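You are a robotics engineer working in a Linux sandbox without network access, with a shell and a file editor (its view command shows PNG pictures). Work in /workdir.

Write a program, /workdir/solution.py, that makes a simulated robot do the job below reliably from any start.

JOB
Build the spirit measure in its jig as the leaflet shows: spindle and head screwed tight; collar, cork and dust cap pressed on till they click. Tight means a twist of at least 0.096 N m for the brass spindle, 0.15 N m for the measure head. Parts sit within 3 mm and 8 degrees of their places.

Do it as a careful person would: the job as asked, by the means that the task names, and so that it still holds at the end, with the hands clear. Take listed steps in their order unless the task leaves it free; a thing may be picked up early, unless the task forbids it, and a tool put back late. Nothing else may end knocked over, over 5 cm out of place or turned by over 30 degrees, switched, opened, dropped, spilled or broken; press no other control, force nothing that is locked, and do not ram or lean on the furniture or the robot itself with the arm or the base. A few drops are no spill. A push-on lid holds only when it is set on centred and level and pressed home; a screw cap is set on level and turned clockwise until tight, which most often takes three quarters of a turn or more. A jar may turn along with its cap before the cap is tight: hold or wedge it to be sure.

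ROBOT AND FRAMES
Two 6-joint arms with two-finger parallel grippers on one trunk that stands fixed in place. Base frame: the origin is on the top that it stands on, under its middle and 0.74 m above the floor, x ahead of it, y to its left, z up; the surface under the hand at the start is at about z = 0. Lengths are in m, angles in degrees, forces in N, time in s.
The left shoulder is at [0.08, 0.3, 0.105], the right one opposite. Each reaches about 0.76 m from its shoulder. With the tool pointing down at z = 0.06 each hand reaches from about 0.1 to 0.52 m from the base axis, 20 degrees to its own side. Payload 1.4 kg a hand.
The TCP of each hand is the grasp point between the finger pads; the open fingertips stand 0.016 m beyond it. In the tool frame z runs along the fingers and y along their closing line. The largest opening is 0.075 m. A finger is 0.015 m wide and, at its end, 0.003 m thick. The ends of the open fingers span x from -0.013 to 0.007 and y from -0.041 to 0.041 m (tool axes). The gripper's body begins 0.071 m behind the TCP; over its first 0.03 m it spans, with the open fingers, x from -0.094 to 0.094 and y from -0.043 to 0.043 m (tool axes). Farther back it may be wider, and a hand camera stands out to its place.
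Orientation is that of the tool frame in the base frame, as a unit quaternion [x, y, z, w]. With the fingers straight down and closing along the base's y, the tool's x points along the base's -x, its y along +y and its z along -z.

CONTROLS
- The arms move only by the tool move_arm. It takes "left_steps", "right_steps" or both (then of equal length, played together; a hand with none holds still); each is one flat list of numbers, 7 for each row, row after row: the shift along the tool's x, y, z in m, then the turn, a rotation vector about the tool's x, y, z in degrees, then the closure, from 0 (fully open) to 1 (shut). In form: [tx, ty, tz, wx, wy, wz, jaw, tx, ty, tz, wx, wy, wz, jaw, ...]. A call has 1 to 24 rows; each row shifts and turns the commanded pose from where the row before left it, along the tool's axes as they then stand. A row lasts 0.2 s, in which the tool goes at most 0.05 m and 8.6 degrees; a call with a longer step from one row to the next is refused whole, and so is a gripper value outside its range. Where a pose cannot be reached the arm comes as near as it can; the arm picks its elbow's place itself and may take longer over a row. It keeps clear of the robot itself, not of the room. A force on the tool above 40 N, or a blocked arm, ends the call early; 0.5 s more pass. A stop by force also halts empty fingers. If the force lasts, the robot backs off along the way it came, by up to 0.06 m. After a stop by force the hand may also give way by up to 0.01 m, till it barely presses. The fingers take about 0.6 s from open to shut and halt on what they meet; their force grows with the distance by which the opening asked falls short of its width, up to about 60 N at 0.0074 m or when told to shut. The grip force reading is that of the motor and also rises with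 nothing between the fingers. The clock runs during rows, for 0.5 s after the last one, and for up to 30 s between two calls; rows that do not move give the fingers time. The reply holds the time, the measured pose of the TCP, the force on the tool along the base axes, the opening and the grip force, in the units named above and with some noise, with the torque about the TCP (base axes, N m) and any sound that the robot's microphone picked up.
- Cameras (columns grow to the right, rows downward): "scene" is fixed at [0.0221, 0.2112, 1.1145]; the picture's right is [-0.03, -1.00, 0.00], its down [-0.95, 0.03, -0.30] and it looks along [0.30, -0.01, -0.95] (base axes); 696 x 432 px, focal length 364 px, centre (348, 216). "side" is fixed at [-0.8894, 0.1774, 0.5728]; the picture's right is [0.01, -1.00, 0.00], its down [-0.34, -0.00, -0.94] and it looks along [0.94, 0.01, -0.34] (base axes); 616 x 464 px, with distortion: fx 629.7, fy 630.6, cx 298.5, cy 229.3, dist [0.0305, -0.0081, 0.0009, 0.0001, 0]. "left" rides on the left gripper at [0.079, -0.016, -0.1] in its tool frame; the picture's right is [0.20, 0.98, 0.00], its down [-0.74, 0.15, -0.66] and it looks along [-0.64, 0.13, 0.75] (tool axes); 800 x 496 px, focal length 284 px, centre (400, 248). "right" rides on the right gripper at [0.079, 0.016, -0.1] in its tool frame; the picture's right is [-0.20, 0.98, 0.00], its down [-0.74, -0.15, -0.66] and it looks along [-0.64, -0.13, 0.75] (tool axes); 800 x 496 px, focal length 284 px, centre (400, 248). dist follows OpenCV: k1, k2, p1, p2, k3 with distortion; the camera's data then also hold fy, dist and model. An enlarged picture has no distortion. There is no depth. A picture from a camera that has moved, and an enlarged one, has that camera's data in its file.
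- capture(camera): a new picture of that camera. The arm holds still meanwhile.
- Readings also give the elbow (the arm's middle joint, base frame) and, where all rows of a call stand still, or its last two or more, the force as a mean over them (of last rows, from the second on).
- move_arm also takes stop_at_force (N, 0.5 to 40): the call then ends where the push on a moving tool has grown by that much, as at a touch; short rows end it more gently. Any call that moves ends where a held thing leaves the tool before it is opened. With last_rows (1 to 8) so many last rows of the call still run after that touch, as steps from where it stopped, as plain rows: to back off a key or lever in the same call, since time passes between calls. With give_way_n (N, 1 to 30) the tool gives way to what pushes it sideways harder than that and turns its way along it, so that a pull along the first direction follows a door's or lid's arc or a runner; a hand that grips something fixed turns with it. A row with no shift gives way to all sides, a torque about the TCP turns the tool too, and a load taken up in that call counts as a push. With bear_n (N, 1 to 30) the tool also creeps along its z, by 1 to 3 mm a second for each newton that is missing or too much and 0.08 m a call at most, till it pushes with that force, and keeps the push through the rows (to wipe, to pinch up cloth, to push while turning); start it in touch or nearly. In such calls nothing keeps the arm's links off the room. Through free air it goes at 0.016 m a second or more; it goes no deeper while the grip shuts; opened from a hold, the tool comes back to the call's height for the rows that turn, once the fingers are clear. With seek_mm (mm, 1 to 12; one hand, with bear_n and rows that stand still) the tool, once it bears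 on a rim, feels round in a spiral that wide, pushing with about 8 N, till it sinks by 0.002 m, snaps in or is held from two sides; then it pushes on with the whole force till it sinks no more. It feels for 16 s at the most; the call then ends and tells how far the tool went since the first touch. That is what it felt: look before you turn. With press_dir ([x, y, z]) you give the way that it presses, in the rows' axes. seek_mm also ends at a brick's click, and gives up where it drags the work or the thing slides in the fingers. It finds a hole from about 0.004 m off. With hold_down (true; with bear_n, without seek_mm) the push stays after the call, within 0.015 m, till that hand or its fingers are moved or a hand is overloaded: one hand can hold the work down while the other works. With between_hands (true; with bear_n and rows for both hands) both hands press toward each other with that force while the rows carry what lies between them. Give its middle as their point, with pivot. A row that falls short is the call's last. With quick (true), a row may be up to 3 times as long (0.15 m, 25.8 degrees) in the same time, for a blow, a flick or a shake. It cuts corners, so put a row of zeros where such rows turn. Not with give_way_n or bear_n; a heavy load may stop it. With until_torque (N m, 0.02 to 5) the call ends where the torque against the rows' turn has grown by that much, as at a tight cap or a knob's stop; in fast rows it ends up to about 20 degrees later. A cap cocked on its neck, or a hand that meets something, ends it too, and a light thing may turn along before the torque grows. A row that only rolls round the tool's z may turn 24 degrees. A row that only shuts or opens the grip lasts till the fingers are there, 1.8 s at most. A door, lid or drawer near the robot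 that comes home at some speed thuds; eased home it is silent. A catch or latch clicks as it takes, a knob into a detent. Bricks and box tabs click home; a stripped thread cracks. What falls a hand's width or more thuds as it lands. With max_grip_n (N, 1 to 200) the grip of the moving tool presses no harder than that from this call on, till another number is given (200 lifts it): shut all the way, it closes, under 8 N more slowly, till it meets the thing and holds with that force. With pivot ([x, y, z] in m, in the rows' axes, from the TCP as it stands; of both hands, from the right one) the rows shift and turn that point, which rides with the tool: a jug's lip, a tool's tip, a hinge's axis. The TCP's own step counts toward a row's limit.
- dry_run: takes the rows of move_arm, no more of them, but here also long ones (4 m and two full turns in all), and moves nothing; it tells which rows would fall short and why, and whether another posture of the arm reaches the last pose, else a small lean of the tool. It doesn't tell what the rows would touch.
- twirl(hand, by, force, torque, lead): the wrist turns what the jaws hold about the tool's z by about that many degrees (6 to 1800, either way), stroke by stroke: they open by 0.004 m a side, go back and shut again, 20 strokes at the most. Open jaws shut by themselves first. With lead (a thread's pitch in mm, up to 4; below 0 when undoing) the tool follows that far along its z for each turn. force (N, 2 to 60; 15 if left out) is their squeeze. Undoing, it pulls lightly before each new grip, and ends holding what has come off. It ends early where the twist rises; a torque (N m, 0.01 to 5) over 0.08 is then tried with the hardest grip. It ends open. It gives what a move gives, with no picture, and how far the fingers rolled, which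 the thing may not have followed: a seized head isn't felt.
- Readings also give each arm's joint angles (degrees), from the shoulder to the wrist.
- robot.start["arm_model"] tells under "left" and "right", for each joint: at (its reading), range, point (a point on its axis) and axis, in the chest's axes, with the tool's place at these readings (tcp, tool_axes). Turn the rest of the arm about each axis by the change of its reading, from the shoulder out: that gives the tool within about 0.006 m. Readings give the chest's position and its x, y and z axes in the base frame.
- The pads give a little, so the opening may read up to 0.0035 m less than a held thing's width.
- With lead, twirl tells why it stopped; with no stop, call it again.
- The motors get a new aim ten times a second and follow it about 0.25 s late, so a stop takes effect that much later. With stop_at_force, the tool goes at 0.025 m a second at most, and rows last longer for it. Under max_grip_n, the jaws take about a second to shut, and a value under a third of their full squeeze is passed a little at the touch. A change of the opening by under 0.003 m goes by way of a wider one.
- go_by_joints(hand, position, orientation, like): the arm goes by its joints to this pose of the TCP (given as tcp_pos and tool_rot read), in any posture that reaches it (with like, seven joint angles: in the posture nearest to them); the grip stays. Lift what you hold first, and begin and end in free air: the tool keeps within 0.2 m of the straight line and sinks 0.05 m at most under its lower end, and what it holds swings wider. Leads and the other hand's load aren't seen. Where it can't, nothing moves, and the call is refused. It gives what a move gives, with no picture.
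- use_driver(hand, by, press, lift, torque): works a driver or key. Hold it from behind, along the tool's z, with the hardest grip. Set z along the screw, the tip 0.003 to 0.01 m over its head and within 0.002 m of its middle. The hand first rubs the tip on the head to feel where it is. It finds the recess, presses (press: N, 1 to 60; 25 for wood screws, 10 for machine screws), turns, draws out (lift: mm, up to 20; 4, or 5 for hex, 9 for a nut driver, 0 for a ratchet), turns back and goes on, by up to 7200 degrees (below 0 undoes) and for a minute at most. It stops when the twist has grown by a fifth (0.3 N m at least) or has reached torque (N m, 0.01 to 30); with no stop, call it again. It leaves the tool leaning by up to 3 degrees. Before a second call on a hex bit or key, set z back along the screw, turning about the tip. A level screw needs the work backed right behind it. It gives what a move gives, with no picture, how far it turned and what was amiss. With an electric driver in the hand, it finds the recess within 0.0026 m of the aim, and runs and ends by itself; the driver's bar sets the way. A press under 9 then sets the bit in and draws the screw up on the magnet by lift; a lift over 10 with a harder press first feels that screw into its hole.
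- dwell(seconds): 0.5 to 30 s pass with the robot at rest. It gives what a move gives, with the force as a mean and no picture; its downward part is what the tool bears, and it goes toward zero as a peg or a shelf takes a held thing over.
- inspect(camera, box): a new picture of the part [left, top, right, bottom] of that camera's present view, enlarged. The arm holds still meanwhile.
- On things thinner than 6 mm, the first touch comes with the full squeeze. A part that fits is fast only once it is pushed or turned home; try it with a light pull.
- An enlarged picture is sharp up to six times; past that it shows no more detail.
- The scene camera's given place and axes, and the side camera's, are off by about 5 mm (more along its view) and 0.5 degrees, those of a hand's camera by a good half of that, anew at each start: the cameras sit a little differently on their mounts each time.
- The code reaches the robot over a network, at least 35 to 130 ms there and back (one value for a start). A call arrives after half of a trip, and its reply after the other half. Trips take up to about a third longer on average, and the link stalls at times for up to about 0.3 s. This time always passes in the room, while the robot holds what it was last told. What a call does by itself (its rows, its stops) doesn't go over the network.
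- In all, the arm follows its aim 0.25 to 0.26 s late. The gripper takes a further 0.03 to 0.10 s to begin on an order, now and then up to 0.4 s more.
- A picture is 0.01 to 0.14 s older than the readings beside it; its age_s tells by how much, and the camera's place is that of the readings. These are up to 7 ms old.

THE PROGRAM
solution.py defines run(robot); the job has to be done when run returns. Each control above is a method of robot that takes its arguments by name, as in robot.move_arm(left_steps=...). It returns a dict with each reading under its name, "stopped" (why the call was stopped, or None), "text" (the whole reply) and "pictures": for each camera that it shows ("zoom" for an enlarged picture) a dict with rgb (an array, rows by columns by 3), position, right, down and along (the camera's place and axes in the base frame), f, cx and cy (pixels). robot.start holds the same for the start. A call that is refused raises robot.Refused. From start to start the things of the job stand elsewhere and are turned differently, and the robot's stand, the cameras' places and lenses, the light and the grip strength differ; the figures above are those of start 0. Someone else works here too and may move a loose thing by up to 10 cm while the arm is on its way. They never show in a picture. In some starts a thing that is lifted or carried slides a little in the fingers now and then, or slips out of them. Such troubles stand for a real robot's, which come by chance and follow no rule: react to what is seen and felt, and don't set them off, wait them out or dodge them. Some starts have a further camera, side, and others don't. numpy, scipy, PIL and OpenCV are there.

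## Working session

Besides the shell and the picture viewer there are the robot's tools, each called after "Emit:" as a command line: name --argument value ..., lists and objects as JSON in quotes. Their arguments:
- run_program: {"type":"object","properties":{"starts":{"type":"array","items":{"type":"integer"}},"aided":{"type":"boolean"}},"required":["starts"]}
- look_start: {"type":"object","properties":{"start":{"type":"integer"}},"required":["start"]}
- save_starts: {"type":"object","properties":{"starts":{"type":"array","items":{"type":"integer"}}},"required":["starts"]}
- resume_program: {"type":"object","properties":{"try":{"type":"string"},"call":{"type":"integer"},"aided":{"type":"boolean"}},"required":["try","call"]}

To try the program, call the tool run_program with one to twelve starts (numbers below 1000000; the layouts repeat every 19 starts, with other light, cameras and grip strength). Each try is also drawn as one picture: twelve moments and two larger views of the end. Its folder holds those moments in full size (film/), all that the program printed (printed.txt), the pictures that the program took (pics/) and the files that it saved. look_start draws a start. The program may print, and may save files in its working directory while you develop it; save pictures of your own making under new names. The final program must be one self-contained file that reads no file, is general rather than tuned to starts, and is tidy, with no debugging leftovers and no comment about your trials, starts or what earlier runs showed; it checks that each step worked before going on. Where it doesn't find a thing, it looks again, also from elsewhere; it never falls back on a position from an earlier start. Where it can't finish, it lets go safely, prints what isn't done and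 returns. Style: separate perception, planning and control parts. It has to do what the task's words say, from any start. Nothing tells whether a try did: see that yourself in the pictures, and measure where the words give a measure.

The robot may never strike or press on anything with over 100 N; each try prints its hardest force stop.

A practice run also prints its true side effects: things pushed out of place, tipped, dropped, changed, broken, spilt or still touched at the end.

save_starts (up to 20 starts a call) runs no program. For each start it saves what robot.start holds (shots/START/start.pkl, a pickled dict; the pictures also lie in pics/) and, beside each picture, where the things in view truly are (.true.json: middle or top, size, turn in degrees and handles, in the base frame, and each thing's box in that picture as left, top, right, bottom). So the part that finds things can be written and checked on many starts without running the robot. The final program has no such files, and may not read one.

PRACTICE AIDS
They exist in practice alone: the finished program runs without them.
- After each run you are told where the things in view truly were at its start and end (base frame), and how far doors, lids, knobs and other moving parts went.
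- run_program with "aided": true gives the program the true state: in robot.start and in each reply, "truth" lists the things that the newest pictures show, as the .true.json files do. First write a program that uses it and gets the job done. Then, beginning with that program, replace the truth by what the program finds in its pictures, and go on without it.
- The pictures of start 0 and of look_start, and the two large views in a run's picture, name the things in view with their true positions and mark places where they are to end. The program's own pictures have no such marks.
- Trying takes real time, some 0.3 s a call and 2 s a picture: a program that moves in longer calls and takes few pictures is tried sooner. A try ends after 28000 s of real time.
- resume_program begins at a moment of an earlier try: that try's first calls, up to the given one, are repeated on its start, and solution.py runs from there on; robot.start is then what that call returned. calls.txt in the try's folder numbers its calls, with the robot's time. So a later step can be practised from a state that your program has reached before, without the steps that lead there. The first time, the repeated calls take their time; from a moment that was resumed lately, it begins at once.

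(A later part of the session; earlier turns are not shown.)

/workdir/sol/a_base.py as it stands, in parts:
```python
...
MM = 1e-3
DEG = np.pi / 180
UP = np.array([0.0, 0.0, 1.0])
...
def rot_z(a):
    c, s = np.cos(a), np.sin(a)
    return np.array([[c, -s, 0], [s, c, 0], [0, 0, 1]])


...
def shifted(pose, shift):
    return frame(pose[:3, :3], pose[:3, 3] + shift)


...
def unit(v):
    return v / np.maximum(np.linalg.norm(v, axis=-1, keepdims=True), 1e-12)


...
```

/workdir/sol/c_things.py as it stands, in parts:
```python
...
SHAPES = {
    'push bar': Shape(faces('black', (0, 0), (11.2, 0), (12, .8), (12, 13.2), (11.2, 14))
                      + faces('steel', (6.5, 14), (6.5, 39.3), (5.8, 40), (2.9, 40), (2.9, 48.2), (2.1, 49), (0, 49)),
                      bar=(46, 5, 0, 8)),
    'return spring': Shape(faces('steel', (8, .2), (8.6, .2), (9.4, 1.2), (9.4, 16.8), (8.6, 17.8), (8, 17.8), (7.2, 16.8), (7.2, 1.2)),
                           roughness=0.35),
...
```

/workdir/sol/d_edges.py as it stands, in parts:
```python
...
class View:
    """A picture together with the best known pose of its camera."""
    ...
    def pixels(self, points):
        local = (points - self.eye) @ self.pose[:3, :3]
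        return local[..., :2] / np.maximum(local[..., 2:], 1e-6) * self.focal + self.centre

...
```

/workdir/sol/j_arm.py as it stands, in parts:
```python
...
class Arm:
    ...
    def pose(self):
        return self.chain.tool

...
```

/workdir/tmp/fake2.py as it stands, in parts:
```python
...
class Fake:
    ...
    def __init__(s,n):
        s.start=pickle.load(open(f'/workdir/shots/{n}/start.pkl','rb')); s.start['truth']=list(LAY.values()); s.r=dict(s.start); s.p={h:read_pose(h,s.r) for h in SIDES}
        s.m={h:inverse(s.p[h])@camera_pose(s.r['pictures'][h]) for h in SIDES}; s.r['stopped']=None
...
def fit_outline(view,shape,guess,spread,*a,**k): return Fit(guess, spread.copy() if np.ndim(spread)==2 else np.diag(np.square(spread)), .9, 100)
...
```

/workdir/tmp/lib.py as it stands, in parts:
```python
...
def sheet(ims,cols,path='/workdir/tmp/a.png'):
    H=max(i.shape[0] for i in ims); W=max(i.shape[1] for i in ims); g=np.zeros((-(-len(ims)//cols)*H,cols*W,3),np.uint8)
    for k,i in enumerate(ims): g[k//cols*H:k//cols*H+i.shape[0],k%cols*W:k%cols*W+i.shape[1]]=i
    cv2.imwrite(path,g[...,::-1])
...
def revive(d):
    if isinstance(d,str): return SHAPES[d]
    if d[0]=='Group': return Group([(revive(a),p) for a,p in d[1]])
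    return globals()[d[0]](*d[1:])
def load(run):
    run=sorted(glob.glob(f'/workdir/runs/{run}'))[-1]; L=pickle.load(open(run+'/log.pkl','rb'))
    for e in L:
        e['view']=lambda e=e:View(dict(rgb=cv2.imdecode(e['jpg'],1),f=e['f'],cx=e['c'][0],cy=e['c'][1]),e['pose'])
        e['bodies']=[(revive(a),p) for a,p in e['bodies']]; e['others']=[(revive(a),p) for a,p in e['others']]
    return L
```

```bash
cd /workdir && grep -E 'mount|jig|^ *[0-9]+ (left|right)' runs/013_start2/notes.txt | cut -c1-200;  sed -n '/===== return/,/===== brass/p' runs/013_start2/notes.txt | grep -v 'check \|line\|reach\|guide\|lean h' | cut -c1-100 | head -90
```

```text
[1]    23 mount left 0.87 [-2.4  -1.76  0.23  1.43 -3.37 -8.02]
[2]    24 mount left 0.80 [-2.38 -1.75  0.25  2.04 -2.61 -7.4 ]
[3]    26 mount left 0.88 [-2.46 -1.73  0.35  2.49 -2.61 -7.13]
[4]    26 jig left 0.74 [-9.94  2.94  6.63 -0.69  1.31 -1.9 ]
[5]    29 jig left 0.70 [-2.92  1.94  0.18  0.84  0.34  0.03]
[6]    32 jig left 0.70 [ 1.11 -0.62  0.83  0.43 -0.03  0.37]
[7]    34 jig left 0.70 [ 0.63  2.96 -1.1   0.27 -0.26 -0.15]
[8]    37 jig left 0.68 [ 1.1  -0.96  1.58  0.01 -0.08  0.21]
[9]    40 jig left 0.69 [-0.77 -0.58 -1.63  0.02  0.18 -0.03]
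[10]    42 jig left 0.62 [-1.79 -2.42 -2.37  0.06  0.11  0.28]
[11]    45 jig left 0.65 [-1.09  0.25 -1.58  0.48  0.17 -0.05]
   45 left [ 0.59 -0.03 -0.05  1.92  0.34 -0.31  0.    0.05  0.06  0.18  0.26 -0.   -0.05  0.01 -0.01 -0.09 -0.17 -0.06] [-0.17  0.32  0.7 ] [ 0.   -0.28 -0.02] [ 395.7  -163.83]
[13]    62 mount right 0.92 [-0.26 -0.56 -0.42  2.08  0.18  1.55]
[14]    64 mount right 0.71 [-0.25 -0.57 -0.68  0.52 -0.35 -0.06]
[15]    66 mount right 0.90 [-0.21 -0.57 -0.65  0.54  0.02  0.05]
[16]    66 jig right 0.70 [  5.31 -14.77   3.15  -3.33  -0.66   0.88]
[17]    70 jig right 0.69 [-3.56  3.93 -3.06  0.22  0.79  0.01]
[18]    74 jig right 0.72 [-3.29  3.78  1.52  0.62  0.45  0.17]
[19]    79 jig right 0.72 [-0.74  1.07 -0.37 -0.32 -0.27 -0.28]
[20]    83 jig right 0.68 [ 0.82  1.44  0.05  0.14 -0.29  0.03]
[21]    87 jig right 0.73 [-0.22 -0.62 -0.03 -0.02 -0.21 -0.05]
[22]    90 jig right 0.68 [ 1.67 -0.59  0.07  0.18 -0.25  0.16]
[23]    93 jig right 0.68 [-0.08 -0.06 -0.07 -0.25 -0.49 -0.14]
   93 right [-0.24  0.14  0.19  3.16  1.94  0.95  0.    0.01  0.07  0.28 -0.02  0.   -0.03 -0.01 -0.   -0.1  -0.05 -0.05] [ 0.35 -0.52 -0.18] [ 0.24 -0.49  0.04] [ 385.89 -172.02]
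  137 ===== return spring
  137 checkpoint return spring call 96
  137 grasp right 30.00 65.30
[38]   142 locate return spring 0.80 [-9.18 -2.41  0.16] z 0.26
[39]   142 locate return spring 0.75 [-0.11  0.2   0.2 ] z 0.47
[40]   145 locate return spring 0.73 [-0.57  0.21  0.28] z 0.74
  148 shut return spring 18.50 16.00
[41]   150 held return spring 0.63 [ 6.95 -0.06 18.55] [-0.31 -0.06 -0.23] [-28.66  -0.07]
[42]   154 stack 0.70 [ 0.24  0.97  0.09 -0.03 -0.06 -0.  ]
[43]   159 stack 0.68 [ 0.93  0.65 -0.04  0.03 -0.08  0.12]
[44]   164 stack 0.69 [ 0.25  0.94 -0.06 -0.01 -0.09  0.07]
  170 dip h 56.54 off [ 0.26 -0.75] lean 0.73 w 18.50 [-3.7, -1.8, -0.3] [-0.05  0.76 -0.42  0.19 -0
[45]   171 stack 0.70 [ 1.88  1.4  -1.16  0.17 -0.14  0.2 ]
  171 seen h 58.14 off [0.88 0.54] lean 0.54 w 18.50 [1.1, -0.5, 3.2] [-0.19  1.03  1.36  3.45  0.18
  171 farther -3.84
[46]   173 stack 0.70 [ 1.21  0.06  0.58 -0.05 -0.06  0.23]
  179 dip h 55.33 off [ 0.59 -1.09] lean 0.53 w 18.50 [-4.2, -1.1, -1.1] [ 0.1   0.63 -0.5   0.26 -0
[47]   179 stack 0.69 [ 0.25  1.22 -0.58  0.03 -0.04  0.06]
  179 seen h 57.36 off [-0.54  1.22] lean 0.42 w 18.50 [-4.2, -1.1, -1.1] [ 0.02  0.52 -0.2   0.05  
  179 farther -5.49
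[48]   181 stack 0.68 [ 0.2   0.42  0.4  -0.08 -0.    0.07]
[49]   186 stack 0.70 [ 0.89  0.78 -0.13 -0.02 -0.05  0.14]
  192 dip h 58.52 off [0.08 0.69] lean 0.62 w 18.50 [-2.6, -1.2, 2.7] [-0.02  1.16 -0.46  0.2  -0.  
[50]   193 stack 0.68 [ 1.39  1.39 -1.1   0.14 -0.09  0.16]
  193 seen h 60.29 off [-0.32  2.33] lean 0.49 w 18.50 [-1.2, -0.9, 3.5] [-0.23  1.02  1.42  3.24  0
  193 farther 0.60
[51]   195 stack 0.67 [ 0.17  0.39  0.51 -0.07  0.    0.09]
  200 dip h 56.74 off [-1.04 -1.03] lean 1.22 w 18.50 [-4.9, -1.9, -0.9] [-0.1   0.81 -0.43  0.23 -0
[52]   201 stack 0.57 [ 0.36  1.86 -0.8   0.14 -0.22 -0.01]
  201 seen h 56.78 off [-2.02 -2.35] lean 1.60 w 18.50 [0.6, 0.5, 4.3] [ 0.    1.08  1.06  2.79  0.1
  201 farther -6.41
[53]   203 stack 0.70 [ 0.03  0.36  0.53 -0.07  0.03  0.01]
[54]   208 stack 0.64 [-0.02  0.93 -0.11  0.09  0.08 -0.06]
  214 dip h 59.08 off [-1.69  0.44] lean 0.75 w 18.50 [-7.0, -2.3, -0.7] [-0.08  1.23 -0.44  0.28  0
[55]   215 stack 0.70 [ 0.95  1.72 -1.35  0.18 -0.15  0.06]
  215 seen h 61.02 off [-1.35  1.96] lean 0.56 w 18.50 [-0.2, -0.5, 3.2] [-0.12  1.08  1.33  3.27  0
  215 farther 2.12
[56]   217 stack 0.67 [-0.06  0.59  0.38 -0.06 -0.04 -0.  ]
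  223 dip h 57.61 off [ 0.49 -0.89] lean 0.74 w 18.50 [-2.0, -0.8, 0.4] [-0.03  0.98 -0.44  0.21 -0.
  224 checkpoint return spring in call 168
  227 lower h 32.87 off [ 0.16 -1.75] lean 0.67 w 18.50 [3.0, 1.6, 1.7] [ 0.04 -0.47  0.17 -0.88 -0.
[57]   230 stack 0.53 [-0.45  1.09 -0.07 -0.13 -0.35  0.23]
[58]   230 seat return spring 0.84 [ 0.08 -0.08 34.96] [0.23 0.03]
  230    true return spring [0.034, 0.052] yaw 58.00 tilt 0 [0.401, -0.166]
  230 ===== chrome housing
  230 checkpoint chrome housing call 173
  230 grasp right 0.00 1.18
[59]   237 locate chrome housing 0.01 [-0.2   0.61 -0.01] z 0.49
  237 FAILURE chrome housing the chrome housing is not where it was seen
  237   at [ 0.06 -0.11  0.07] opening 0.07
  241 checkpoint trouble call 177
[60]   241 wide
[61]   246 scene
  246    true chrome housing [0.0, 0.021] yaw -11.00 tilt 0 [0.016, -0.159]
  246 ===== chrome housing
  246 checkpoint chrome housing call 187
  246 grasp right 0.00 152.33
[62]   263 locate chrome housing 0.64 [-16.24   1.08   2.72] z 3.22
[63]   263 locate chrome housing 0.73 [0.03 0.05 0.18] z 3.40
[64]   266 locate chrome housing 0.59 [ 0.08 -0.41  0.45] z 3.85
  269 shut chrome housing 46.10 16.50
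[65]   271 held chrome housing 0.72 [ 1.31 -0.15 20.45] [ 0.03 -0.15 -0.19] [1.46 0.2 ]
[66]   280 stack 0.62 [ 1.81  0.92  0.5   0.06 -0.1   0.23]
[67]   283 stack 0.64 [ 0.94  1.09  0.37 -0.05 -0.12  0.18]
  287 dip h 58.03 off [ 0.5  -1.11] lean 1.04 w 46.10 [-4.7, -1.7, 0.8] [ 0.11  1.28 -0.48  0.17 -0.
[68]   289 stack 0.62 [-0.59  1.29 -0.65 -0.06 -0.2   0.09]
  289 seen h 58.59 off [-0.84  0.09] lean 1.02 w 46.10 [-3.6, -1.3, 0.3] [-0.16  0.96  0.65 -1.2   0
  289 farther -1.65
[69]   291 stack 0.63 [-0.66  0.23  0.75 -0.24 -0.    0.03]
  294 dip h 57.33 off [-0.45 -1.02] lean 1.04 w 46.10 [-3.4, -0.7, 0.1] [-0.04  1.22 -0.55  0.31  0.
[70]   295 stack 0.58 [-0.45  0.99 -0.84 -0.09 -0.03  0.05]
  295 seen h 58.37 off [-0.36  0.69] lean 0.81 w 46.10 [-4.1, -1.9, 1.9] [-0.17  0.92  0.7  -1.16  0
  295 farther -1.91
[71]   298 stack 0.61 [-0.69  0.22  0.61 -0.21  0.05  0.02]
  302 dip h 59.41 off [0.11 0.76] lean 0.47 w 46.10 [-5.6, -1.2, 0.8] [-0.06  1.45 -0.39  0.13 -0.07
[72]   304 stack 0.66 [-0.69  1.1  -0.78 -0.06  0.03  0.01]
  304 seen h 60.78 off [0.1  2.43] lean 0.38 w 46.10 [-0.7, 0.7, 3.7] [-0.12  1.02  0.69 -1.12  0.11
  304 farther 0.92
[73]   306 stack 0.59 [-0.87  0.56  0.44 -0.18  0.01  0.  ]
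  310 dip h 57.21 off [-0.07 -2.1 ] lean 1.37 w 46.10 [-3.0, -0.5, 0.2] [ 0.    1.16 -0.52  0.26 -0.
[74]   311 stack 0.61 [-0.38  0.91 -0.54 -0.26 -0.27  0.04]
  311 seen h 57.73 off [ 0.25 -0.67] lean 1.42 w 46.10 [-0.9, 0.1, 1.8] [-0.11  0.94  0.67 -1.22  0.
  311 farther -2.66
[75]   314 stack 0.63 [-0.41 -0.46  0.58 -0.37 -0.11  0.08]
  318 dip h 59.29 off [-0.73 -0.16] lean 0.38 w 46.10 [-6.7, -1.2, 0.4] [-0.02  1.54 -0.54  0.23 -0.
[76]   319 stack 0.63 [-0.65  1.1  -0.7  -0.16 -0.11  0.07]
  319 seen h 60.64 off [-1.15  2.46] lean 0.15 w 46.10 [-3.4, 0.0, 2.3] [-0.16  0.99  0.76 -1.18  0.
  319 farther 0.76
[77]   322 stack 0.58 [-0.82 -0.29  0.72 -0.29  0.04  0.06]
  327 dip h 54.94 off [-0.05 -1.67] lean 1.12 w 46.10 [-4.6, -1.2, 0.0] [-0.05  0.82 -0.6   0.32 -0.
```

```bash
cd /workdir && for p in 'push bar' 'return spring' 'chrome housing' 'sight tube' 'green seal'; do echo "== $p"; for s in 13 9 10 4 1 7 2 11; do awk -v p="===== $p" -v s=$s 'index($0,"=====")>0{on=index($0,p)>0} on && / dip h /{d=d " " $4 "(" ; l=$0; sub(/.*\] \[ */,"",l); split(l,a," +"); d=d a[2] ")"} on && / lower h /{lo=$4} on && / seat /{if(match($0,/\[[^]]*\] \[/)){se=substr($0,RSTART,RLENGTH-2)}} on && / held /{h=$0; sub(/.*held [a-z]+ [a-z]+/,"",h); if(hh=="")hh=h} END{if(d!="")print s, "dips", d, "lower", lo, "held", hh}' runs/013_start$s/notes.txt | cut -c1-200; done; done
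```

```text
== push bar
13 dips  28.40(1.02) 27.50(0.79) lower 20.51 held  0.60 [ 4.45 -0.07 33.76] [ 0.49 -0.07 -0.22] [-9.07  0.19]
9 dips  29.10(1.15) 27.01(0.84) lower 21.13 held  0.64 [ 4.93 -0.31 34.56] [ 0.28 -0.31 -0.28] [-8.68  0.67]
10 dips  27.29(0.74) lower 20.24 held  0.63 [ 5.09 -0.22 34.  ] [ 0.62 -0.22  0.03] [-9.56  0.5 ]
4 dips  26.82(1.11) lower 21.17 held  0.64 [ 3.77 -0.08 35.65] [-0.08 -0.08 -0.12] [-9.22  0.14]
1 dips  28.07(0.68) lower 19.42 held  0.77 [ 3.03  0.01 35.18] [-0.12  0.01  0.17] [-8.12 -0.02]
7 dips  28.53(1.21) 26.31(0.73) lower 20.01 held  0.63 [ 5.63 -0.17 34.7 ] [ 0.1  -0.17 -0.18] [-9.03  0.28]
2 dips  28.04(1.02) 26.84(0.85) lower 20.73 held  0.70 [ 5.47 -0.19 32.64] [ 0.33 -0.19 -0.41] [-8.58  0.32]
11 dips  28.78(1.21) 27.87(1.09) 26.85(0.95) lower 20.66 held  0.80 [ 7.38  0.14 34.13] [ 0.01  0.14 -0.31] [-18.55  -0.19]
== return spring
13 dips  57.46(1.14) 57.57(1.14) 61.35(1.92) 56.33(0.9) 61.04(1.84) 59.15(1.51) 60.26(1.73) 57.54(1.15) 55.93(0.81) lower 36.21 held  0.80 [ 0.45  0.01 20.63] [-1.17  0.01 -0.85] [-10.2    0.01]
9 dips  55.00(0.68) lower 32.70 held  0.78 [ 1.33 -0.04 21.16] [-0.19 -0.04 -0.14] [-9.83 -0.01]
10 dips  60.35(1.66) 57.72(1.27) lower 34.28 held  0.64 [ 5.33 -0.04 20.44] [ 0.08 -0.04  0.21] [-28.48  -0.01]
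4 dips  54.73(0.86) lower 33.49 held  0.78 [-0.34  0.02 20.81] [-0.32  0.02 -0.2 ] [-9.74  0.01]
1 dips  56.15(0.7) 61.83(1.38) 60.07(1.36) 54.76(0.43) lower 34.28 held  0.78 [ 3.24 -0.03 22.86] [ 1.16 -0.03  0.79] [-9.69  0.02]
7 dips  55.64(0.86) lower 36.36 held  0.44 [ 2.65 -0.05 20.  ] [-0.01 -0.05 -0.07] [-10.04  -0.02]
2 dips  56.54(0.76) 55.33(0.63) 58.52(1.16) 56.74(0.81) 59.08(1.23) 57.61(0.98) lower 32.87 held  0.63 [ 6.95 -0.06 18.55] [-0.31 -0.06 -0.23] [-28.66  -0.07]
11 dips  55.75(1.1) lower 35.15 held  0.80 [ 0.77 -0.01 19.9 ] [-0.15 -0.01 -0.03] [-9.73 -0.01]
== chrome housing
13 dips  56.84(1.09) lower 52.59 held  0.73 [ 7.03  0.11 21.56] [0.05 0.11 0.17] [-28.87  -0.4 ]
9 dips  55.82(0.9) lower 52.34 held  0.72 [ 2.13 -0.14 22.65] [ 0.19 -0.14 -0.27] [-10.12   0.58]
10 dips  56.13(0.4) lower 52.30 held  0.19 [ 8.41 -0.23 23.61] [ 2.02 -0.23  0.95] [-18.82  -0.11]
4 dips  54.83(0.93) lower 52.60 held  the tool; the commanded pose i []
7 dips  55.19(0.7) lower 52.52 held  0.61 [ 2.76 -0.03 21.79] [ 0.12 -0.03 -0.22] [-9.9  -0.17]
2 dips  58.03(1.28) 57.33(1.22) 59.41(1.45) 57.21(1.16) 59.29(1.54) 54.94(0.82) lower 51.71 held  0.72 [ 1.31 -0.15 20.45] [ 0.03 -0.15 -0.19] [1.46 0.2 ]
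11 dips  54.12(0.65) lower 52.66 held  0.70 [ 7.06  0.06 21.14] [-0.01  0.06  0.31] [-29.16  -0.35]
== sight tube
13 dips  65.12(-0.25) lower 64.91 held  0.77 [ 2.65  0.17 29.96] [-0.36  0.17 -0.14] [-8.47 -0.24]
9 dips  66.00(0.44) lower 64.62 held  0.80 [ 4.98  0.   28.73] [ 0.6   0.   -0.46] [-9.91 -0.25]
10 dips  68.38(0.64) lower 64.42 held  0.87 [ 4.21 -0.11 29.45] [-0.05 -0.11 -0.24] [-10.02   0.18]
7 dips  68.77(0.87) lower 64.76 held  0.24 [ 3.51 -0.38 31.61] [ 1.55 -0.38  0.47] [-10.08  -0.19]
2 dips  72.94(1.7) lower 69.93 held  0.52 [ 9.09 -0.   27.14] [ 0.04 -0.    0.6 ] [-27.22  -0.13]
11 dips  66.42(0.69) lower 64.60 held  0.76 [ 4.27  0.28 30.96] [0.01 0.28 0.12] [-9.84 -0.64]
== green seal
9 dips  98.54(0.96) lower 98.81 held  0.96 [ 1.07 -0.06 18.19] [-2.78 -0.06 -0.35] [-20.63   0.2 ]
10 dips  102.02(0.82) 101.41(0.72) lower 101.12 held  0.95 [-0.7  -0.13 14.91] [-1.14 -0.13 -0.85] [-18.94   0.07]
7 dips  100.35(1.06) lower 99.04 held  0.96 [ 2.07 -0.19 18.36] [ 0.27 -0.19 -0.12] [-10.44  -0.31]
2 dips  107.99(2.63) 104.25(2.27) 104.33(2.44) 102.88(2.65) 102.53(3.14) 102.42(3.1) 101.60(3.23) 103.05(3.51) 101.73(3.33) lower  held  0.48 [ 1.27 -0.36 18.21] [ 0.16 -0.36  0.09] [-12.7   -0.43]
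11 dips  99.87(1.11) lower 98.48 held  0.93 [ 1.22  0.21 17.01] [ 0.11  0.21 -0.04] [-10.25  -0.25]
```

```bash
cd /workdir && cat show.py; sed -n '/===== green/,$p' runs/013_start2/notes.txt | grep -v 'check \|line\|stack\|lean h' | cut -c1-110 | head -50; sed -n '/===== green/,$p' runs/013_start10/notes.txt | head -14 | cut -c1-110
```

```text
#!/usr/bin/env python3
# usage: show.py cols scale run:idx,idx ...
exec(open('/workdir/tmp/lib.py').read())
import os
if os.path.exists('/workdir/tmp/a.png'): os.remove('/workdir/tmp/a.png')
ims=[]
for a in sys.argv[3:]:
    r,ix=a.split(':'); L=load(r)
    for i in ix.split(','):
        for j in (range(int(i.split('-')[0]),int(i.split('-')[1])+1) if '-' in i else [int(i)]):
            e=L[j]; v=e['view'](); ims.append(draw(v,e['bodies'],e['others'],text=f"{r[-7:]}[{j}] "+e['text'][:60],flip=v.size[0]==800,k=float(sys.argv[2])))
sheet(ims,int(sys.argv[1]))
  739 ===== green seal
  739 checkpoint green seal call 481
  739 grasp right 10.00 72.21
[151]   745 locate green seal 0.61 [-9.41  1.28 -1.45] z 11.05
[152]   745 locate green seal 0.57 [-0.29 -0.15  0.42] z 11.47
  745 reach [  0.52   1.96 -52.25]
[153]   748 locate green seal 0.54 [-1.12  1.13  0.62] z 12.08
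  748 reach [ 0.52 -1.97 -2.  ]
  750 reach [-0.03  0.59 -1.83]
  751 reach [-0.21  0.5  -2.  ]
  753 reach [ 0.66  0.5  -0.17]
  755 shut green seal 38.90 16.20
[154]   757 held green seal 0.48 [ 1.27 -0.36 18.21] [ 0.16 -0.36  0.09] [-12.7   -0.43]
  762 guide 0.35 59 [-0.26 -0.14 60.01] [-0.05  0.02]
  768 guide 0.46 43 [-0.3  -0.16 60.02] [-0.06  0.04]
  774 guide 0.51 43 [-0.09 -0.05 59.98] [ 0.1  -0.03]
  779 guide 0.46 41 [-0.12  0.15 59.96] [0.01 0.03]
  784 dip h 107.99 off [-2.31  0.13] lean 0.32 w 38.90 [-2.7, 1.0, 2.0] [ 0.02  2.63 -1.76  1.09  0.07  0.  ]
[159]   785 held green seal 0.44 [ 3.89 -0.51 19.28] [ 2.62 -0.15  1.08] [-13.51  -0.43]
  785 guide 0.62 40 [-0.25  0.28 59.95] [0.   0.07]
  785 seen h 106.12 off [-3.02  2.16] lean 1.59 w 38.90 [3.0, 2.7, 5.9] [-0.01  1.62 -0.46  1.92  0.24 -0.13]
  785 farther 3.02
  788 guide 0.59 22 [-0.19 -0.12 60.  ] [-0. -0.]
  790 guide 0.46 37 [-0.21 -0.07 60.  ] [ 0.01 -0.01]
  795 guide 0.59 45 [-0.2  -0.01 59.99] [0.01 0.02]
  801 guide 0.56 44 [ 0.19 -0.04 59.96] [ 0.11 -0.02]
  803 dip h 104.25 off [-3.6  -1.95] lean 0.89 w 38.90 [0.7, 2.0, 2.7] [ 0.55  2.27 -2.14  1.3   0.12  0.1 ]
  804 guide 0.51 44 [-0.36  0.3  59.97] [-0.07  0.06]
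  804 seen h 105.11 off [-2.92 -2.32] lean 0.82 w 38.90 [5.0, 4.4, 6.6] [-0.08  1.6  -0.32  2.    0.27 -0.21]
  804 farther 1.60
[166]   807 held green seal 0.49 [ 3.98 -0.44 18.15] [ 0.74  0.22 -2.14] [-12.64  -0.27]
  807 guide 0.47 32 [-0.37  0.15 59.99] [0.01 0.01]
  810 guide 0.47 38 [-0.33  0.12 59.99] [-0.04  0.03]
  812 guide 0.48 42 [-0.33  0.11 59.99] [-0.02  0.02]
  814 guide 0.48 42 [-0.34  0.08 59.99] [-0.03  0.02]
  817 guide 0.46 42 [-0.33  0.11 59.99] [-0.04  0.03]
  819 guide 0.50 41 [-0.34  0.11 59.99] [-0.04  0.03]
  822 guide 0.47 45 [-0.36  0.07 59.99] [-0.03  0.02]
  827 guide 0.52 44 [-0.46  0.14 59.99] [-0.04  0.06]
  829 dip h 104.33 off [ 0.45 -0.34] lean 0.72 w 38.90 [0.7, 1.6, 2.6] [ 0.19  2.44 -2.15  1.36  0.13  0.06]
[175]   831 held green seal 0.95 [ 4.33 -0.12 14.89] [ 0.34  0.32 -3.26] [-7.4  -1.31]
  831 guide 0.66 42 [-0.43  0.23 59.97] [-0.02  0.02]
  831 seen h 105.12 off [-2.14  2.48] lean 5.49 w 38.90 [1.2, 1.8, 3.0] [-0.02  1.65 -1.01  1.84  0.19 -0.12]
  831 farther 1.61
  833 guide 0.61 33 [-0.33  0.06 59.99] [-0.04  0.04]
  836 guide 0.59 45 [-0.27  0.13 59.96] [0.03 0.1 ]
  841 guide 0.47 53 [-0.45  0.08 60.  ] [-0.08  0.07]
  844 dip h 102.88 off [-2.85  2.49] lean 0.80 w 38.90 [-5.0, -1.0, -0.4] [ 0.11  2.65 -2.53  1.41  0.05 -0.01
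  845 guide 0.68 35 [-0.53  0.16 59.99] [-0.04  0.03]
  845 seen h 103.28 off [-2.43  2.39] lean 0.97 w 38.90 [6.3, 4.7, 7.8] [-0.04  1.81 -0.74  0.93  0.23 -0.1 ]
  653 ===== green seal
  653 checkpoint green seal call 352
  653 grasp right 20.00 58.78
[118]   659 locate green seal 0.73 [6.61 0.   2.39] z 14.89
[119]   659 locate green seal 0.76 [-0.07 -0.02  0.35] z 15.24
  659 reach [ 19.82  -8.72 -46.71]
[120]   662 locate green seal 0.76 [-3.57  1.62  0.57] z 15.81
  662 reach [-4.47  5.73  0.9 ]
  664 SHORT [-0.07  0.42 -2.98  0.77  0.04 -0.08]
[121]   664 locate green seal 0.69 [ 2.52 -0.86  0.58] z 16.39
  664 reach [ 6.78 -2.69 11.26]
[122]   666 locate green seal 0.74 [-1.87  0.19 -0.55] z 15.85
  666 reach [3.4  3.66 6.3 ]
[123]   668 locate green seal 0.75 [ 1.34 -1.01  0.03] z 15.88
```

```bash
cd /workdir && ./show.py 3 0.55 013_start2:151,153,154,159,175,150
```

```text
(no output)
```

View /workdir/tmp/a.png

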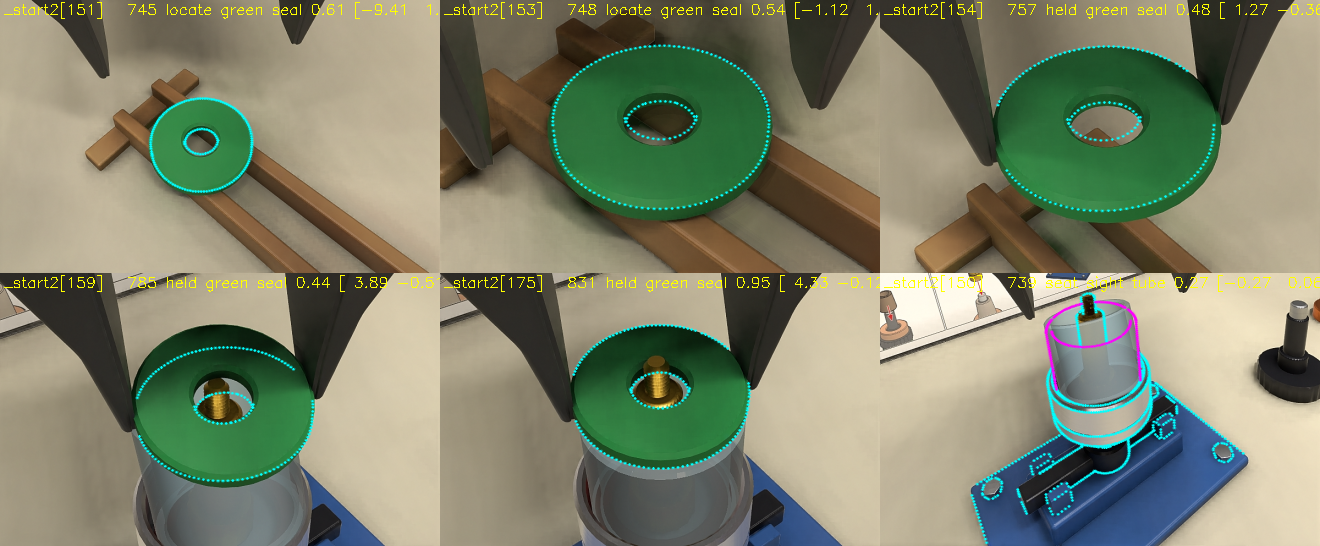

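```bash
cd /workdir && grep -h -A1 'seat red seal\|seat sight tube' runs/013_start*/notes.txt | grep -v '^--' | cut -c1-120; sed -n '/===== red/,/===== green/p' runs/013_start2/notes.txt | grep -v 'check \|line\|stack\|reach\|guide\|locate' | cut -c1-110; ./show.py 3 0.55 013_start2:138,139,140 013_start10:120,124,125; sed -n '/===== chrome/,$p' runs/013_start1/notes.txt | cut -c1-110
```

```text
[109]   619 seat red seal 0.71 [-1.2  -0.7  58.82] [ 0.02 -1.21]
  619    true red seal [0.06, 0.065] yaw -111.00 tilt 0 [0.315, -0.151]
[117]   653 seat sight tube 0.69 [-1.13 -0.76 63.79] [-0.42 -0.39]
  653    true sight tube [0.065, 0.099] yaw 167.00 tilt 0 [0.315, -0.151]
[109]   596 seat red seal 0.65 [-0.37 -0.57 58.58] [ 0.49 -1.18]
  596    true red seal [0.06, 0.065] yaw -140.00 tilt 0 [0.399, 0.166]
[117]   630 seat sight tube 0.71 [-1.07 -0.7  64.76] [ 0.18 -1.13]
  630    true sight tube [0.065, 0.099] yaw -65.00 tilt 0 [0.399, 0.165]
[140]   740 seat red seal 0.74 [ 0.44 -0.06 58.98] [ 0.29 -0.74]
  740    true red seal [0.06, 0.065] yaw -100.00 tilt 0 [0.315, -0.149]
[150]   785 seat sight tube 0.71 [ 0.05  0.38 64.77] [-0.09 -0.62]
  785    true sight tube [0.065, 0.099] yaw -51.00 tilt 0 [0.315, -0.15]
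[131]   678 seat red seal 0.78 [-1.28  0.87 58.89] [-0.73 -0.91]
  678    true red seal [0.06, 0.065] yaw -111.00 tilt 0 [0.399, -0.168]
[150]   739 seat sight tube 0.27 [-0.27  0.06 65.36] [-0.19 -0.19]
  739    true sight tube [0.061, 0.111] yaw 4.00 tilt 18 [0.4, -0.166]
[106]   560 seat red seal 0.70 [ 0.03 -0.19 58.58] [-0.31 -0.35]
  560    true red seal [0.06, 0.065] yaw -77.00 tilt 0 [0.399, -0.166]
[116]   597 seat sight tube 0.69 [-0.33  0.4  64.72] [-0.27 -0.19]
  597    true sight tube [0.065, 0.099] yaw -87.00 tilt 0 [0.4, -0.167]
[107]   603 seat red seal 0.73 [-0.73 -0.05 58.63] [-0.13 -0.97]
  603    true red seal [0.06, 0.065] yaw -78.00 tilt 0 [0.294, -0.061]
[115]   638 seat sight tube 0.84 [-0.52  0.41 64.56] [ 0.04 -0.54]
  638    true sight tube [0.065, 0.099] yaw -154.00 tilt 0 [0.293, -0.061]
  614 ===== red seal
  614 checkpoint red seal call 383
  614 grasp right 10.00 63.85
  625 shut red seal 38.20 16.80
[119]   627 held red seal 0.96 [ 1.37 -0.06 18.51] [ 0.05 -0.06 -0.09] [-11.02  -0.5 ]
  654 dip h 72.91 off [1.24 0.99] lean 0.45 w 38.20 [0.7, 1.3, 2.2] [ 0.1   1.86 -1.51  0.9   0.15 -0.02]
  654 seen h 73.82 off [0.18 1.14] lean 0.32 w 38.20 [0.7, 1.3, 2.2] [ 0.02  1.77 -1.33  0.78  0.14 -0.1 ]
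  674 dip h 70.81 off [2.82 0.56] lean 1.22 w 38.20 [-3.2, -0.2, 0.7] [ 0.09  1.42 -1.41  0.99  0.04 -0.02]
  674 checkpoint red seal in call 429
  678 SHORT [ 0.28  0.97 -2.39  0.66  0.    0.07]
[131]   678 seat red seal 0.78 [-1.28  0.87 58.89] [-0.73 -0.91]
  678    true red seal [0.06, 0.065] yaw -111.00 tilt 0 [0.399, -0.168]
  678 ===== sight tube
  678 checkpoint sight tube call 433
  678 grasp right 30.00 9.61
  683 SHORT [ 0.49  1.92 -3.69  1.72 -0.14  0.16]
  686 SHORT [ 0.35  0.71 -2.91  1.63  0.12  0.15]
  688 SHORT [ 0.3   0.77 -3.91  1.65  0.06  0.12]
  696 shut sight tube 38.40 17.30
  698 SHORT [ 0.51  2.25 -3.71  1.75  0.08 -0.01]
[138]   698 held sight tube 0.52 [ 9.09 -0.   27.14] [ 0.04 -0.    0.6 ] [-27.22  -0.13]
  731 dip h 72.94 off [ 1.19 -0.6 ] lean 0.47 w 38.60 [-0.8, 0.5, 1.2] [ 0.03  1.7  -1.7   1.08  0.04  0.01]
  732 lean h 68.61 off [ 5.98 -1.87] lean 1.43 w 38.30 [2.1, 2.0, 3.9] [ 0.01  1.53 -0.48  3.92  0.27 -0.08]
  732 seen h 70.01 off [ 3.74 -1.51] lean 1.46 w 38.30 [2.1, 2.0, 3.9] [-0.04  1.4  -0.16  3.75  0.3  -0.11]
  732 checkpoint sight tube in call 475
  735 lower h 69.93 off [0.71 3.12] lean 1.01 w 38.30 [1.0, 1.0, 1.5] [ 0.48  1.22 -1.16  0.65  0.13  0.09]
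  736 lean h 68.83 off [2.32 3.04] lean 0.67 w 38.30 [5.0, 3.9, 7.0] [ 0.02  1.71  0.36  4.74  0.25 -0.07]
[150]   739 seat sight tube 0.27 [-0.27  0.06 65.36] [-0.19 -0.19]
  739    true sight tube [0.061, 0.111] yaw 4.00 tilt 18 [0.4, -0.166]
  739 ===== green seal
  176 ===== chrome housing
  176 checkpoint chrome housing call 126
  176 relay right 40.00 [ 0.25 -0.05  0.  ]
  176 FAILURE chrome housing the right hand has no free way
  176   at [ 0.37 -0.2   0.09] opening 0.04
  182 checkpoint trouble call 128
[49]   182 wide
[50]   187 scene
  187    true chrome housing [0.0, 0.021] yaw 126.00 tilt 0 [0.018, -0.11]
  187 ===== chrome housing
  187 checkpoint chrome housing call 139
  187 relay right 40.00 [ 0.25 -0.05  0.  ]
[51]   203 locate chrome housing 0.45 [-1.16 -0.12  4.51] z 5.01
[52]   203 locate chrome housing 0.62 [-0.43 -0.87  0.48] z 5.49
  203 reach [  0.63   0.38 -45.1 ]
[53]   206 locate chrome housing 0.79 [-0.69 -0.2   0.05] z 5.55
  206 reach [-0.43  0.37 -1.61]
  207 reach [ 0.06  0.75 -0.2 ]
  210 shut chrome housing 47.10 16.40
[54]   212 held chrome housing 0.77 [ 9.31  0.12 20.53] [0.05 0.12 0.05] [-36.59  -0.86]
  212 FAILURE chrome housing the right hand has no free way
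```

View /workdir/tmp/a.png

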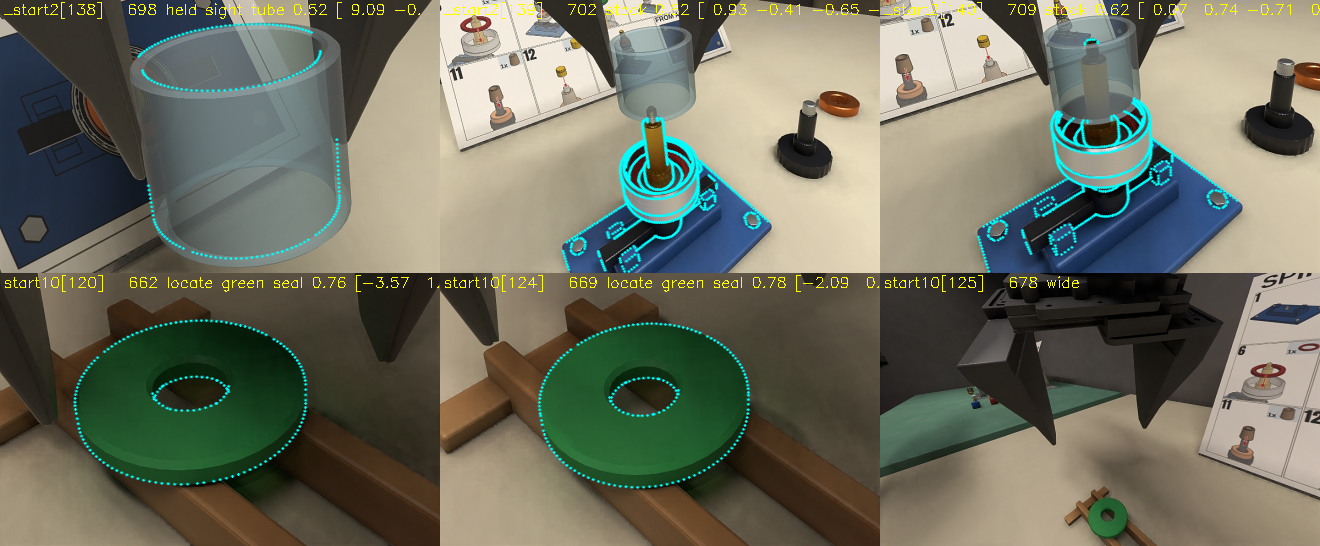

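```bash
cd /workdir && cat > tmp/fit_test.py <<'EOF'
exec(open('/workdir/tmp/lib.py').read())
import os
if not os.path.exists('tmp/fitset.pkl'):
    S=[]
    for run in sorted(glob.glob('runs/013_start*')+glob.glob('runs/012_start*')):
        L=pickle.load(open(run+'/log.pkl','rb'))
        for i,e in enumerate(L):
            m=re.search(r' (locate|held) (.*?) ([\d.]+) \[',e['text'])
            if m and float(m[3])>.15: S.append(dict(e,kind=m[1],name=m[2],support=float(m[3]),id=run[5:]+':%d'%i))
    pickle.dump(S,open('tmp/fitset.pkl','wb'))
S=pickle.load(open('tmp/fitset.pkl','rb'))
def view_of(e): return View(dict(rgb=cv2.imdecode(e['jpg'],1),f=e['f'],cx=e['c'][0],cy=e['c'][1]),e['pose'])
if __name__=='__main__':
  # look for better optima than the logged ones
  t=time.time()
  for e in S:
    v=view_of(e); shape=SHAPES[e['name']]; pose=e['bodies'][0][1]; others=[(revive(a),p) for a,p in e['others']]
    sight=unit(pose[:3,3]-v.eye); best=None
    for d in (0,-3,3,-6,6,-10,10):
        g=shifted(pose,sight*d*MM)
        f=fit_outline(v,shape,g,np.array([3*MM,3*MM,3*MM,1.5*DEG,1.5*DEG,3*DEG if shape.bar is not None else .1*DEG]),others,search=4*MM)
        if best is None or f.support>best.support: best=f
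    e['best']=best.pose; e['bestsup']=best.support
    off=(best.position-pose[:3,3]); 
    if best.support>e['support']+.12: print(e['id'],e['kind'],e['name'],'%.2f -> %.2f'%(e['support'],best.support),off*1000,'depth %.1f'%(off@sight*1000),flush=True)
  print(len(S),time.time()-t)
  pickle.dump(S,open('tmp/fitset.pkl','wb'))
  for n in SHAPES:
    for k in ('locate','held'):
        E=[e for e in S if e['name']==n and e['kind']==k]
        if E: print(n,k,len(E),np.percentile([e['bestsup'] for e in E],[0,10,50,90]), 'depth diff',np.percentile([(e['best']-e['bodies'][0][1])[:3,3]@unit(e['best'][:3,3]-e['pose'][:3,3])*1000 for e in E],[10,50,90]))
EOF
timeout 570 python tmp/fit_test.py
```

```text
012_start10:24 locate push bar 0.66 -> 0.78 [-0.27 -0.11  0.8 ] depth -0.8
012_start10:35 locate return spring 0.63 -> 0.75 [0.35 0.01 0.11] depth 0.2
012_start13:23 locate push bar 0.63 -> 0.76 [ 0.14 -0.11 -0.03] depth 0.1
012_start13:26 held push bar 0.59 -> 0.81 [-0.41 -0.01  0.7 ] depth -0.8
012_start9:111 locate copper collar 0.74 -> 0.87 [ 0.65  0.57 -0.42] depth 0.9
012_start9:112 locate copper collar 0.75 -> 0.87 [ 0.62  0.55 -0.39] depth 0.9
013_start10:26 locate push bar 0.65 -> 0.78 [-0.3  -0.13  0.87] depth -0.9
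013_start10:36 locate return spring 0.48 -> 0.66 [ 5.71 -0.14 -2.67] depth 6.3
013_start10:37 held return spring 0.64 -> 0.82 [10.11  0.45 -4.18] depth 10.9
013_start10:50 held chrome housing 0.19 -> 0.66 [-0.42 -0.67 -2.1 ] depth 0.8
013_start11:48 locate chrome housing 0.34 -> 0.51 [ 1.38  2.11 -2.1 ] depth 3.2
013_start11:49 locate chrome housing 0.41 -> 0.59 [ 0.86  1.5  -1.52] depth 2.2
013_start11:50 locate chrome housing 0.57 -> 0.75 [ 0.94  1.25 -0.74] depth 1.6
013_start13:25 locate push bar 0.63 -> 0.76 [ 0.19 -0.14 -0.06] depth 0.2
013_start13:28 held push bar 0.60 -> 0.82 [-0.45 -0.    0.79] depth -0.9
013_start13:63 locate chrome housing 0.40 -> 0.56 [ 2.47  1.   -2.2 ] depth 3.4
013_start2:132 locate sight tube 0.41 -> 0.82 [-3.66  0.32  4.51] depth -5.8
013_start2:133 locate sight tube 0.44 -> 0.82 [-3.44  0.31  4.5 ] depth -5.6
013_start2:134 locate sight tube 0.38 -> 0.68 [-6.07  0.52  1.74] depth -6.1
013_start2:135 locate sight tube 0.50 -> 0.73 [-5.1  -1.18  2.44] depth -5.7
013_start2:136 locate sight tube 0.43 -> 0.72 [-5.4  -1.29  1.8 ] depth -5.6
013_start2:137 locate sight tube 0.44 -> 0.72 [-4.33 -1.11  2.67] depth -5.1
013_start2:138 held sight tube 0.52 -> 0.80 [-6.13 -1.51  1.95] depth -6.3
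013_start2:151 locate green seal 0.61 -> 0.87 [-1.41 -2.44  3.12] depth -4.1
013_start2:152 locate green seal 0.57 -> 0.89 [-1.14 -2.3   2.72] depth -3.7
013_start2:153 locate green seal 0.54 -> 0.83 [-2.08 -3.41  2.74] depth -4.7
013_start2:154 held green seal 0.48 -> 0.95 [-1.51 -3.66  2.61] depth -4.6
013_start4:29 held push bar 0.57 -> 0.72 [-0.51  0.06  0.19] depth -0.5
013_start4:63 held brass spindle 0.28 -> 0.48 [ 1.93  1.21 -8.29] depth 7.8
013_start7:36 locate return spring 0.61 -> 0.77 [-4.14  1.51  7.69] depth -8.9
013_start7:38 held return spring 0.44 -> 0.76 [ 1.24 -1.02 -3.68] depth 3.7
013_start7:110 held sight tube 0.24 -> 0.79 [-1.34  1.84 -1.43] depth -0.4
013_start7:151 locate measure head 0.30 -> 0.47 [ 1.88  2.27 -2.05] depth 3.3
013_start7:153 locate measure head 0.19 -> 0.45 [ 0.2   0.32 -1.92] depth 1.5
013_start7:154 held measure head 0.26 -> 0.51 [ 1.87  0.78 -0.42] depth 1.5
013_start7:155 held measure head 0.33 -> 0.60 [0.98 4.08 0.25] depth 2.9
013_start9:28 held push bar 0.64 -> 0.77 [-0.13 -0.25  0.4 ] depth -0.5
013_start9:154 locate measure head 0.47 -> 0.66 [-1.02 -1.44  0.73] depth -1.8
353 77.74714541435242
push bar locate 36 [0.64 0.67 0.72 0.82] depth diff [-0.8  -0.13  0.95]
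push bar held 13 [0.67 0.69 0.72 0.82] depth diff [-1.91 -0.49 -0.21]
return spring locate 36 [0.66 0.69 0.76 0.84] depth diff [-8.55 -3.25  2.52]
return spring held 13 [0.74 0.77 0.8  0.83] depth diff [-3.14  1.03  9.13]
chrome housing locate 37 [0.5  0.56 0.63 0.73] depth diff [-0.25 -0.03  0.93]
chrome housing held 11 [0.61 0.62 0.72 0.74] depth diff [-0.12  0.01  0.18]
brass spindle locate 27 [0.69 0.72 0.8  0.84] depth diff [-3.23 -0.63  3.28]
brass spindle held 13 [0.46 0.51 0.77 0.81] depth diff [-1.27  1.3   4.62]
red seal locate 25 [0.74 0.8  0.82 0.89] depth diff [-0.28 -0.18 -0.02]
red seal held 7 [0.96 0.96 0.97 0.98] depth diff [-0.29  0.02  0.11]
sight tube locate 24 [0.68 0.72 0.82 0.88] depth diff [-5.67 -0.38  0.08]
sight tube held 8 [0.75 0.77 0.79 0.85] depth diff [-2.33 -0.35  0.01]
green seal locate 35 [0.63 0.68 0.77 0.84] depth diff [-0.92 -0.22  0.02]
green seal held 11 [0.47 0.49 0.95 0.96] depth diff [-0.13  0.25  2.29]
measure head locate 29 [0.29 0.43 0.6  0.68] depth diff [-1.83  0.01  1.67]
measure head held 12 [0.51 0.6  0.67 0.7 ] depth diff [-1.99 -1.47  1.46]
copper collar locate 7 [0.87 0.87 0.87 0.88] depth diff [-0.32  0.5   0.94]
copper collar held 1 [0.84 0.84 0.84 0.84] depth diff [0.2 0.2 0.2]
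tapered cork locate 3 [0.78 0.79 0.86 0.88] depth diff [-0.81  0.68  0.73]
tapered cork held 1 [0.93 0.93 0.93 0.93] depth diff [0.26 0.26 0.26]
dust cap locate 3 [0.68 0.72 0.85 0.88] depth diff [-1.63  1.39  1.51]
dust cap held 1 [0.94 0.94 0.94 0.94] depth diff [-0.87 -0.87 -0.87]
```

```bash
cd /workdir && python - <<'EOF'
exec(open('tmp/lib.py').read())
ims=[]
for n in range(38):
    s=pickle.load(open(f'shots/{n}/start.pkl','rb'))
    if 'side' not in s['pictures'] or len(ims)>=10: continue
    p=s['pictures']['side']; v=View(p); im=np.array(p['rgb']).astype(np.uint8).copy()
    for z in (0,.05,.1,.2,.3):
        for r,c in ((.025,(0,255,0)),(.055,(255,0,0))):
            for q in v.pixels(np.array([rot_z(a)[:,0]*r+UP*z for a in np.arange(0,6.28,.4)])): cv2.circle(im,(int(q[0]),int(q[1])),0,c,-1)
    c=v.pixels(np.array([0,0,.12])); x,y=int(np.clip(c[0],65,im.shape[1]-65)),int(np.clip(c[1],150,im.shape[0]-130))
    im=cv2.resize(im[y-150:y+130,x-65:x+65],None,fx=1.8,fy=1.8); cv2.putText(im,str(n),(3,14),0,.5,(255,255,0)); ims.append(im)
sheet(ims,5)
EOF
```

```text
(no output)
```

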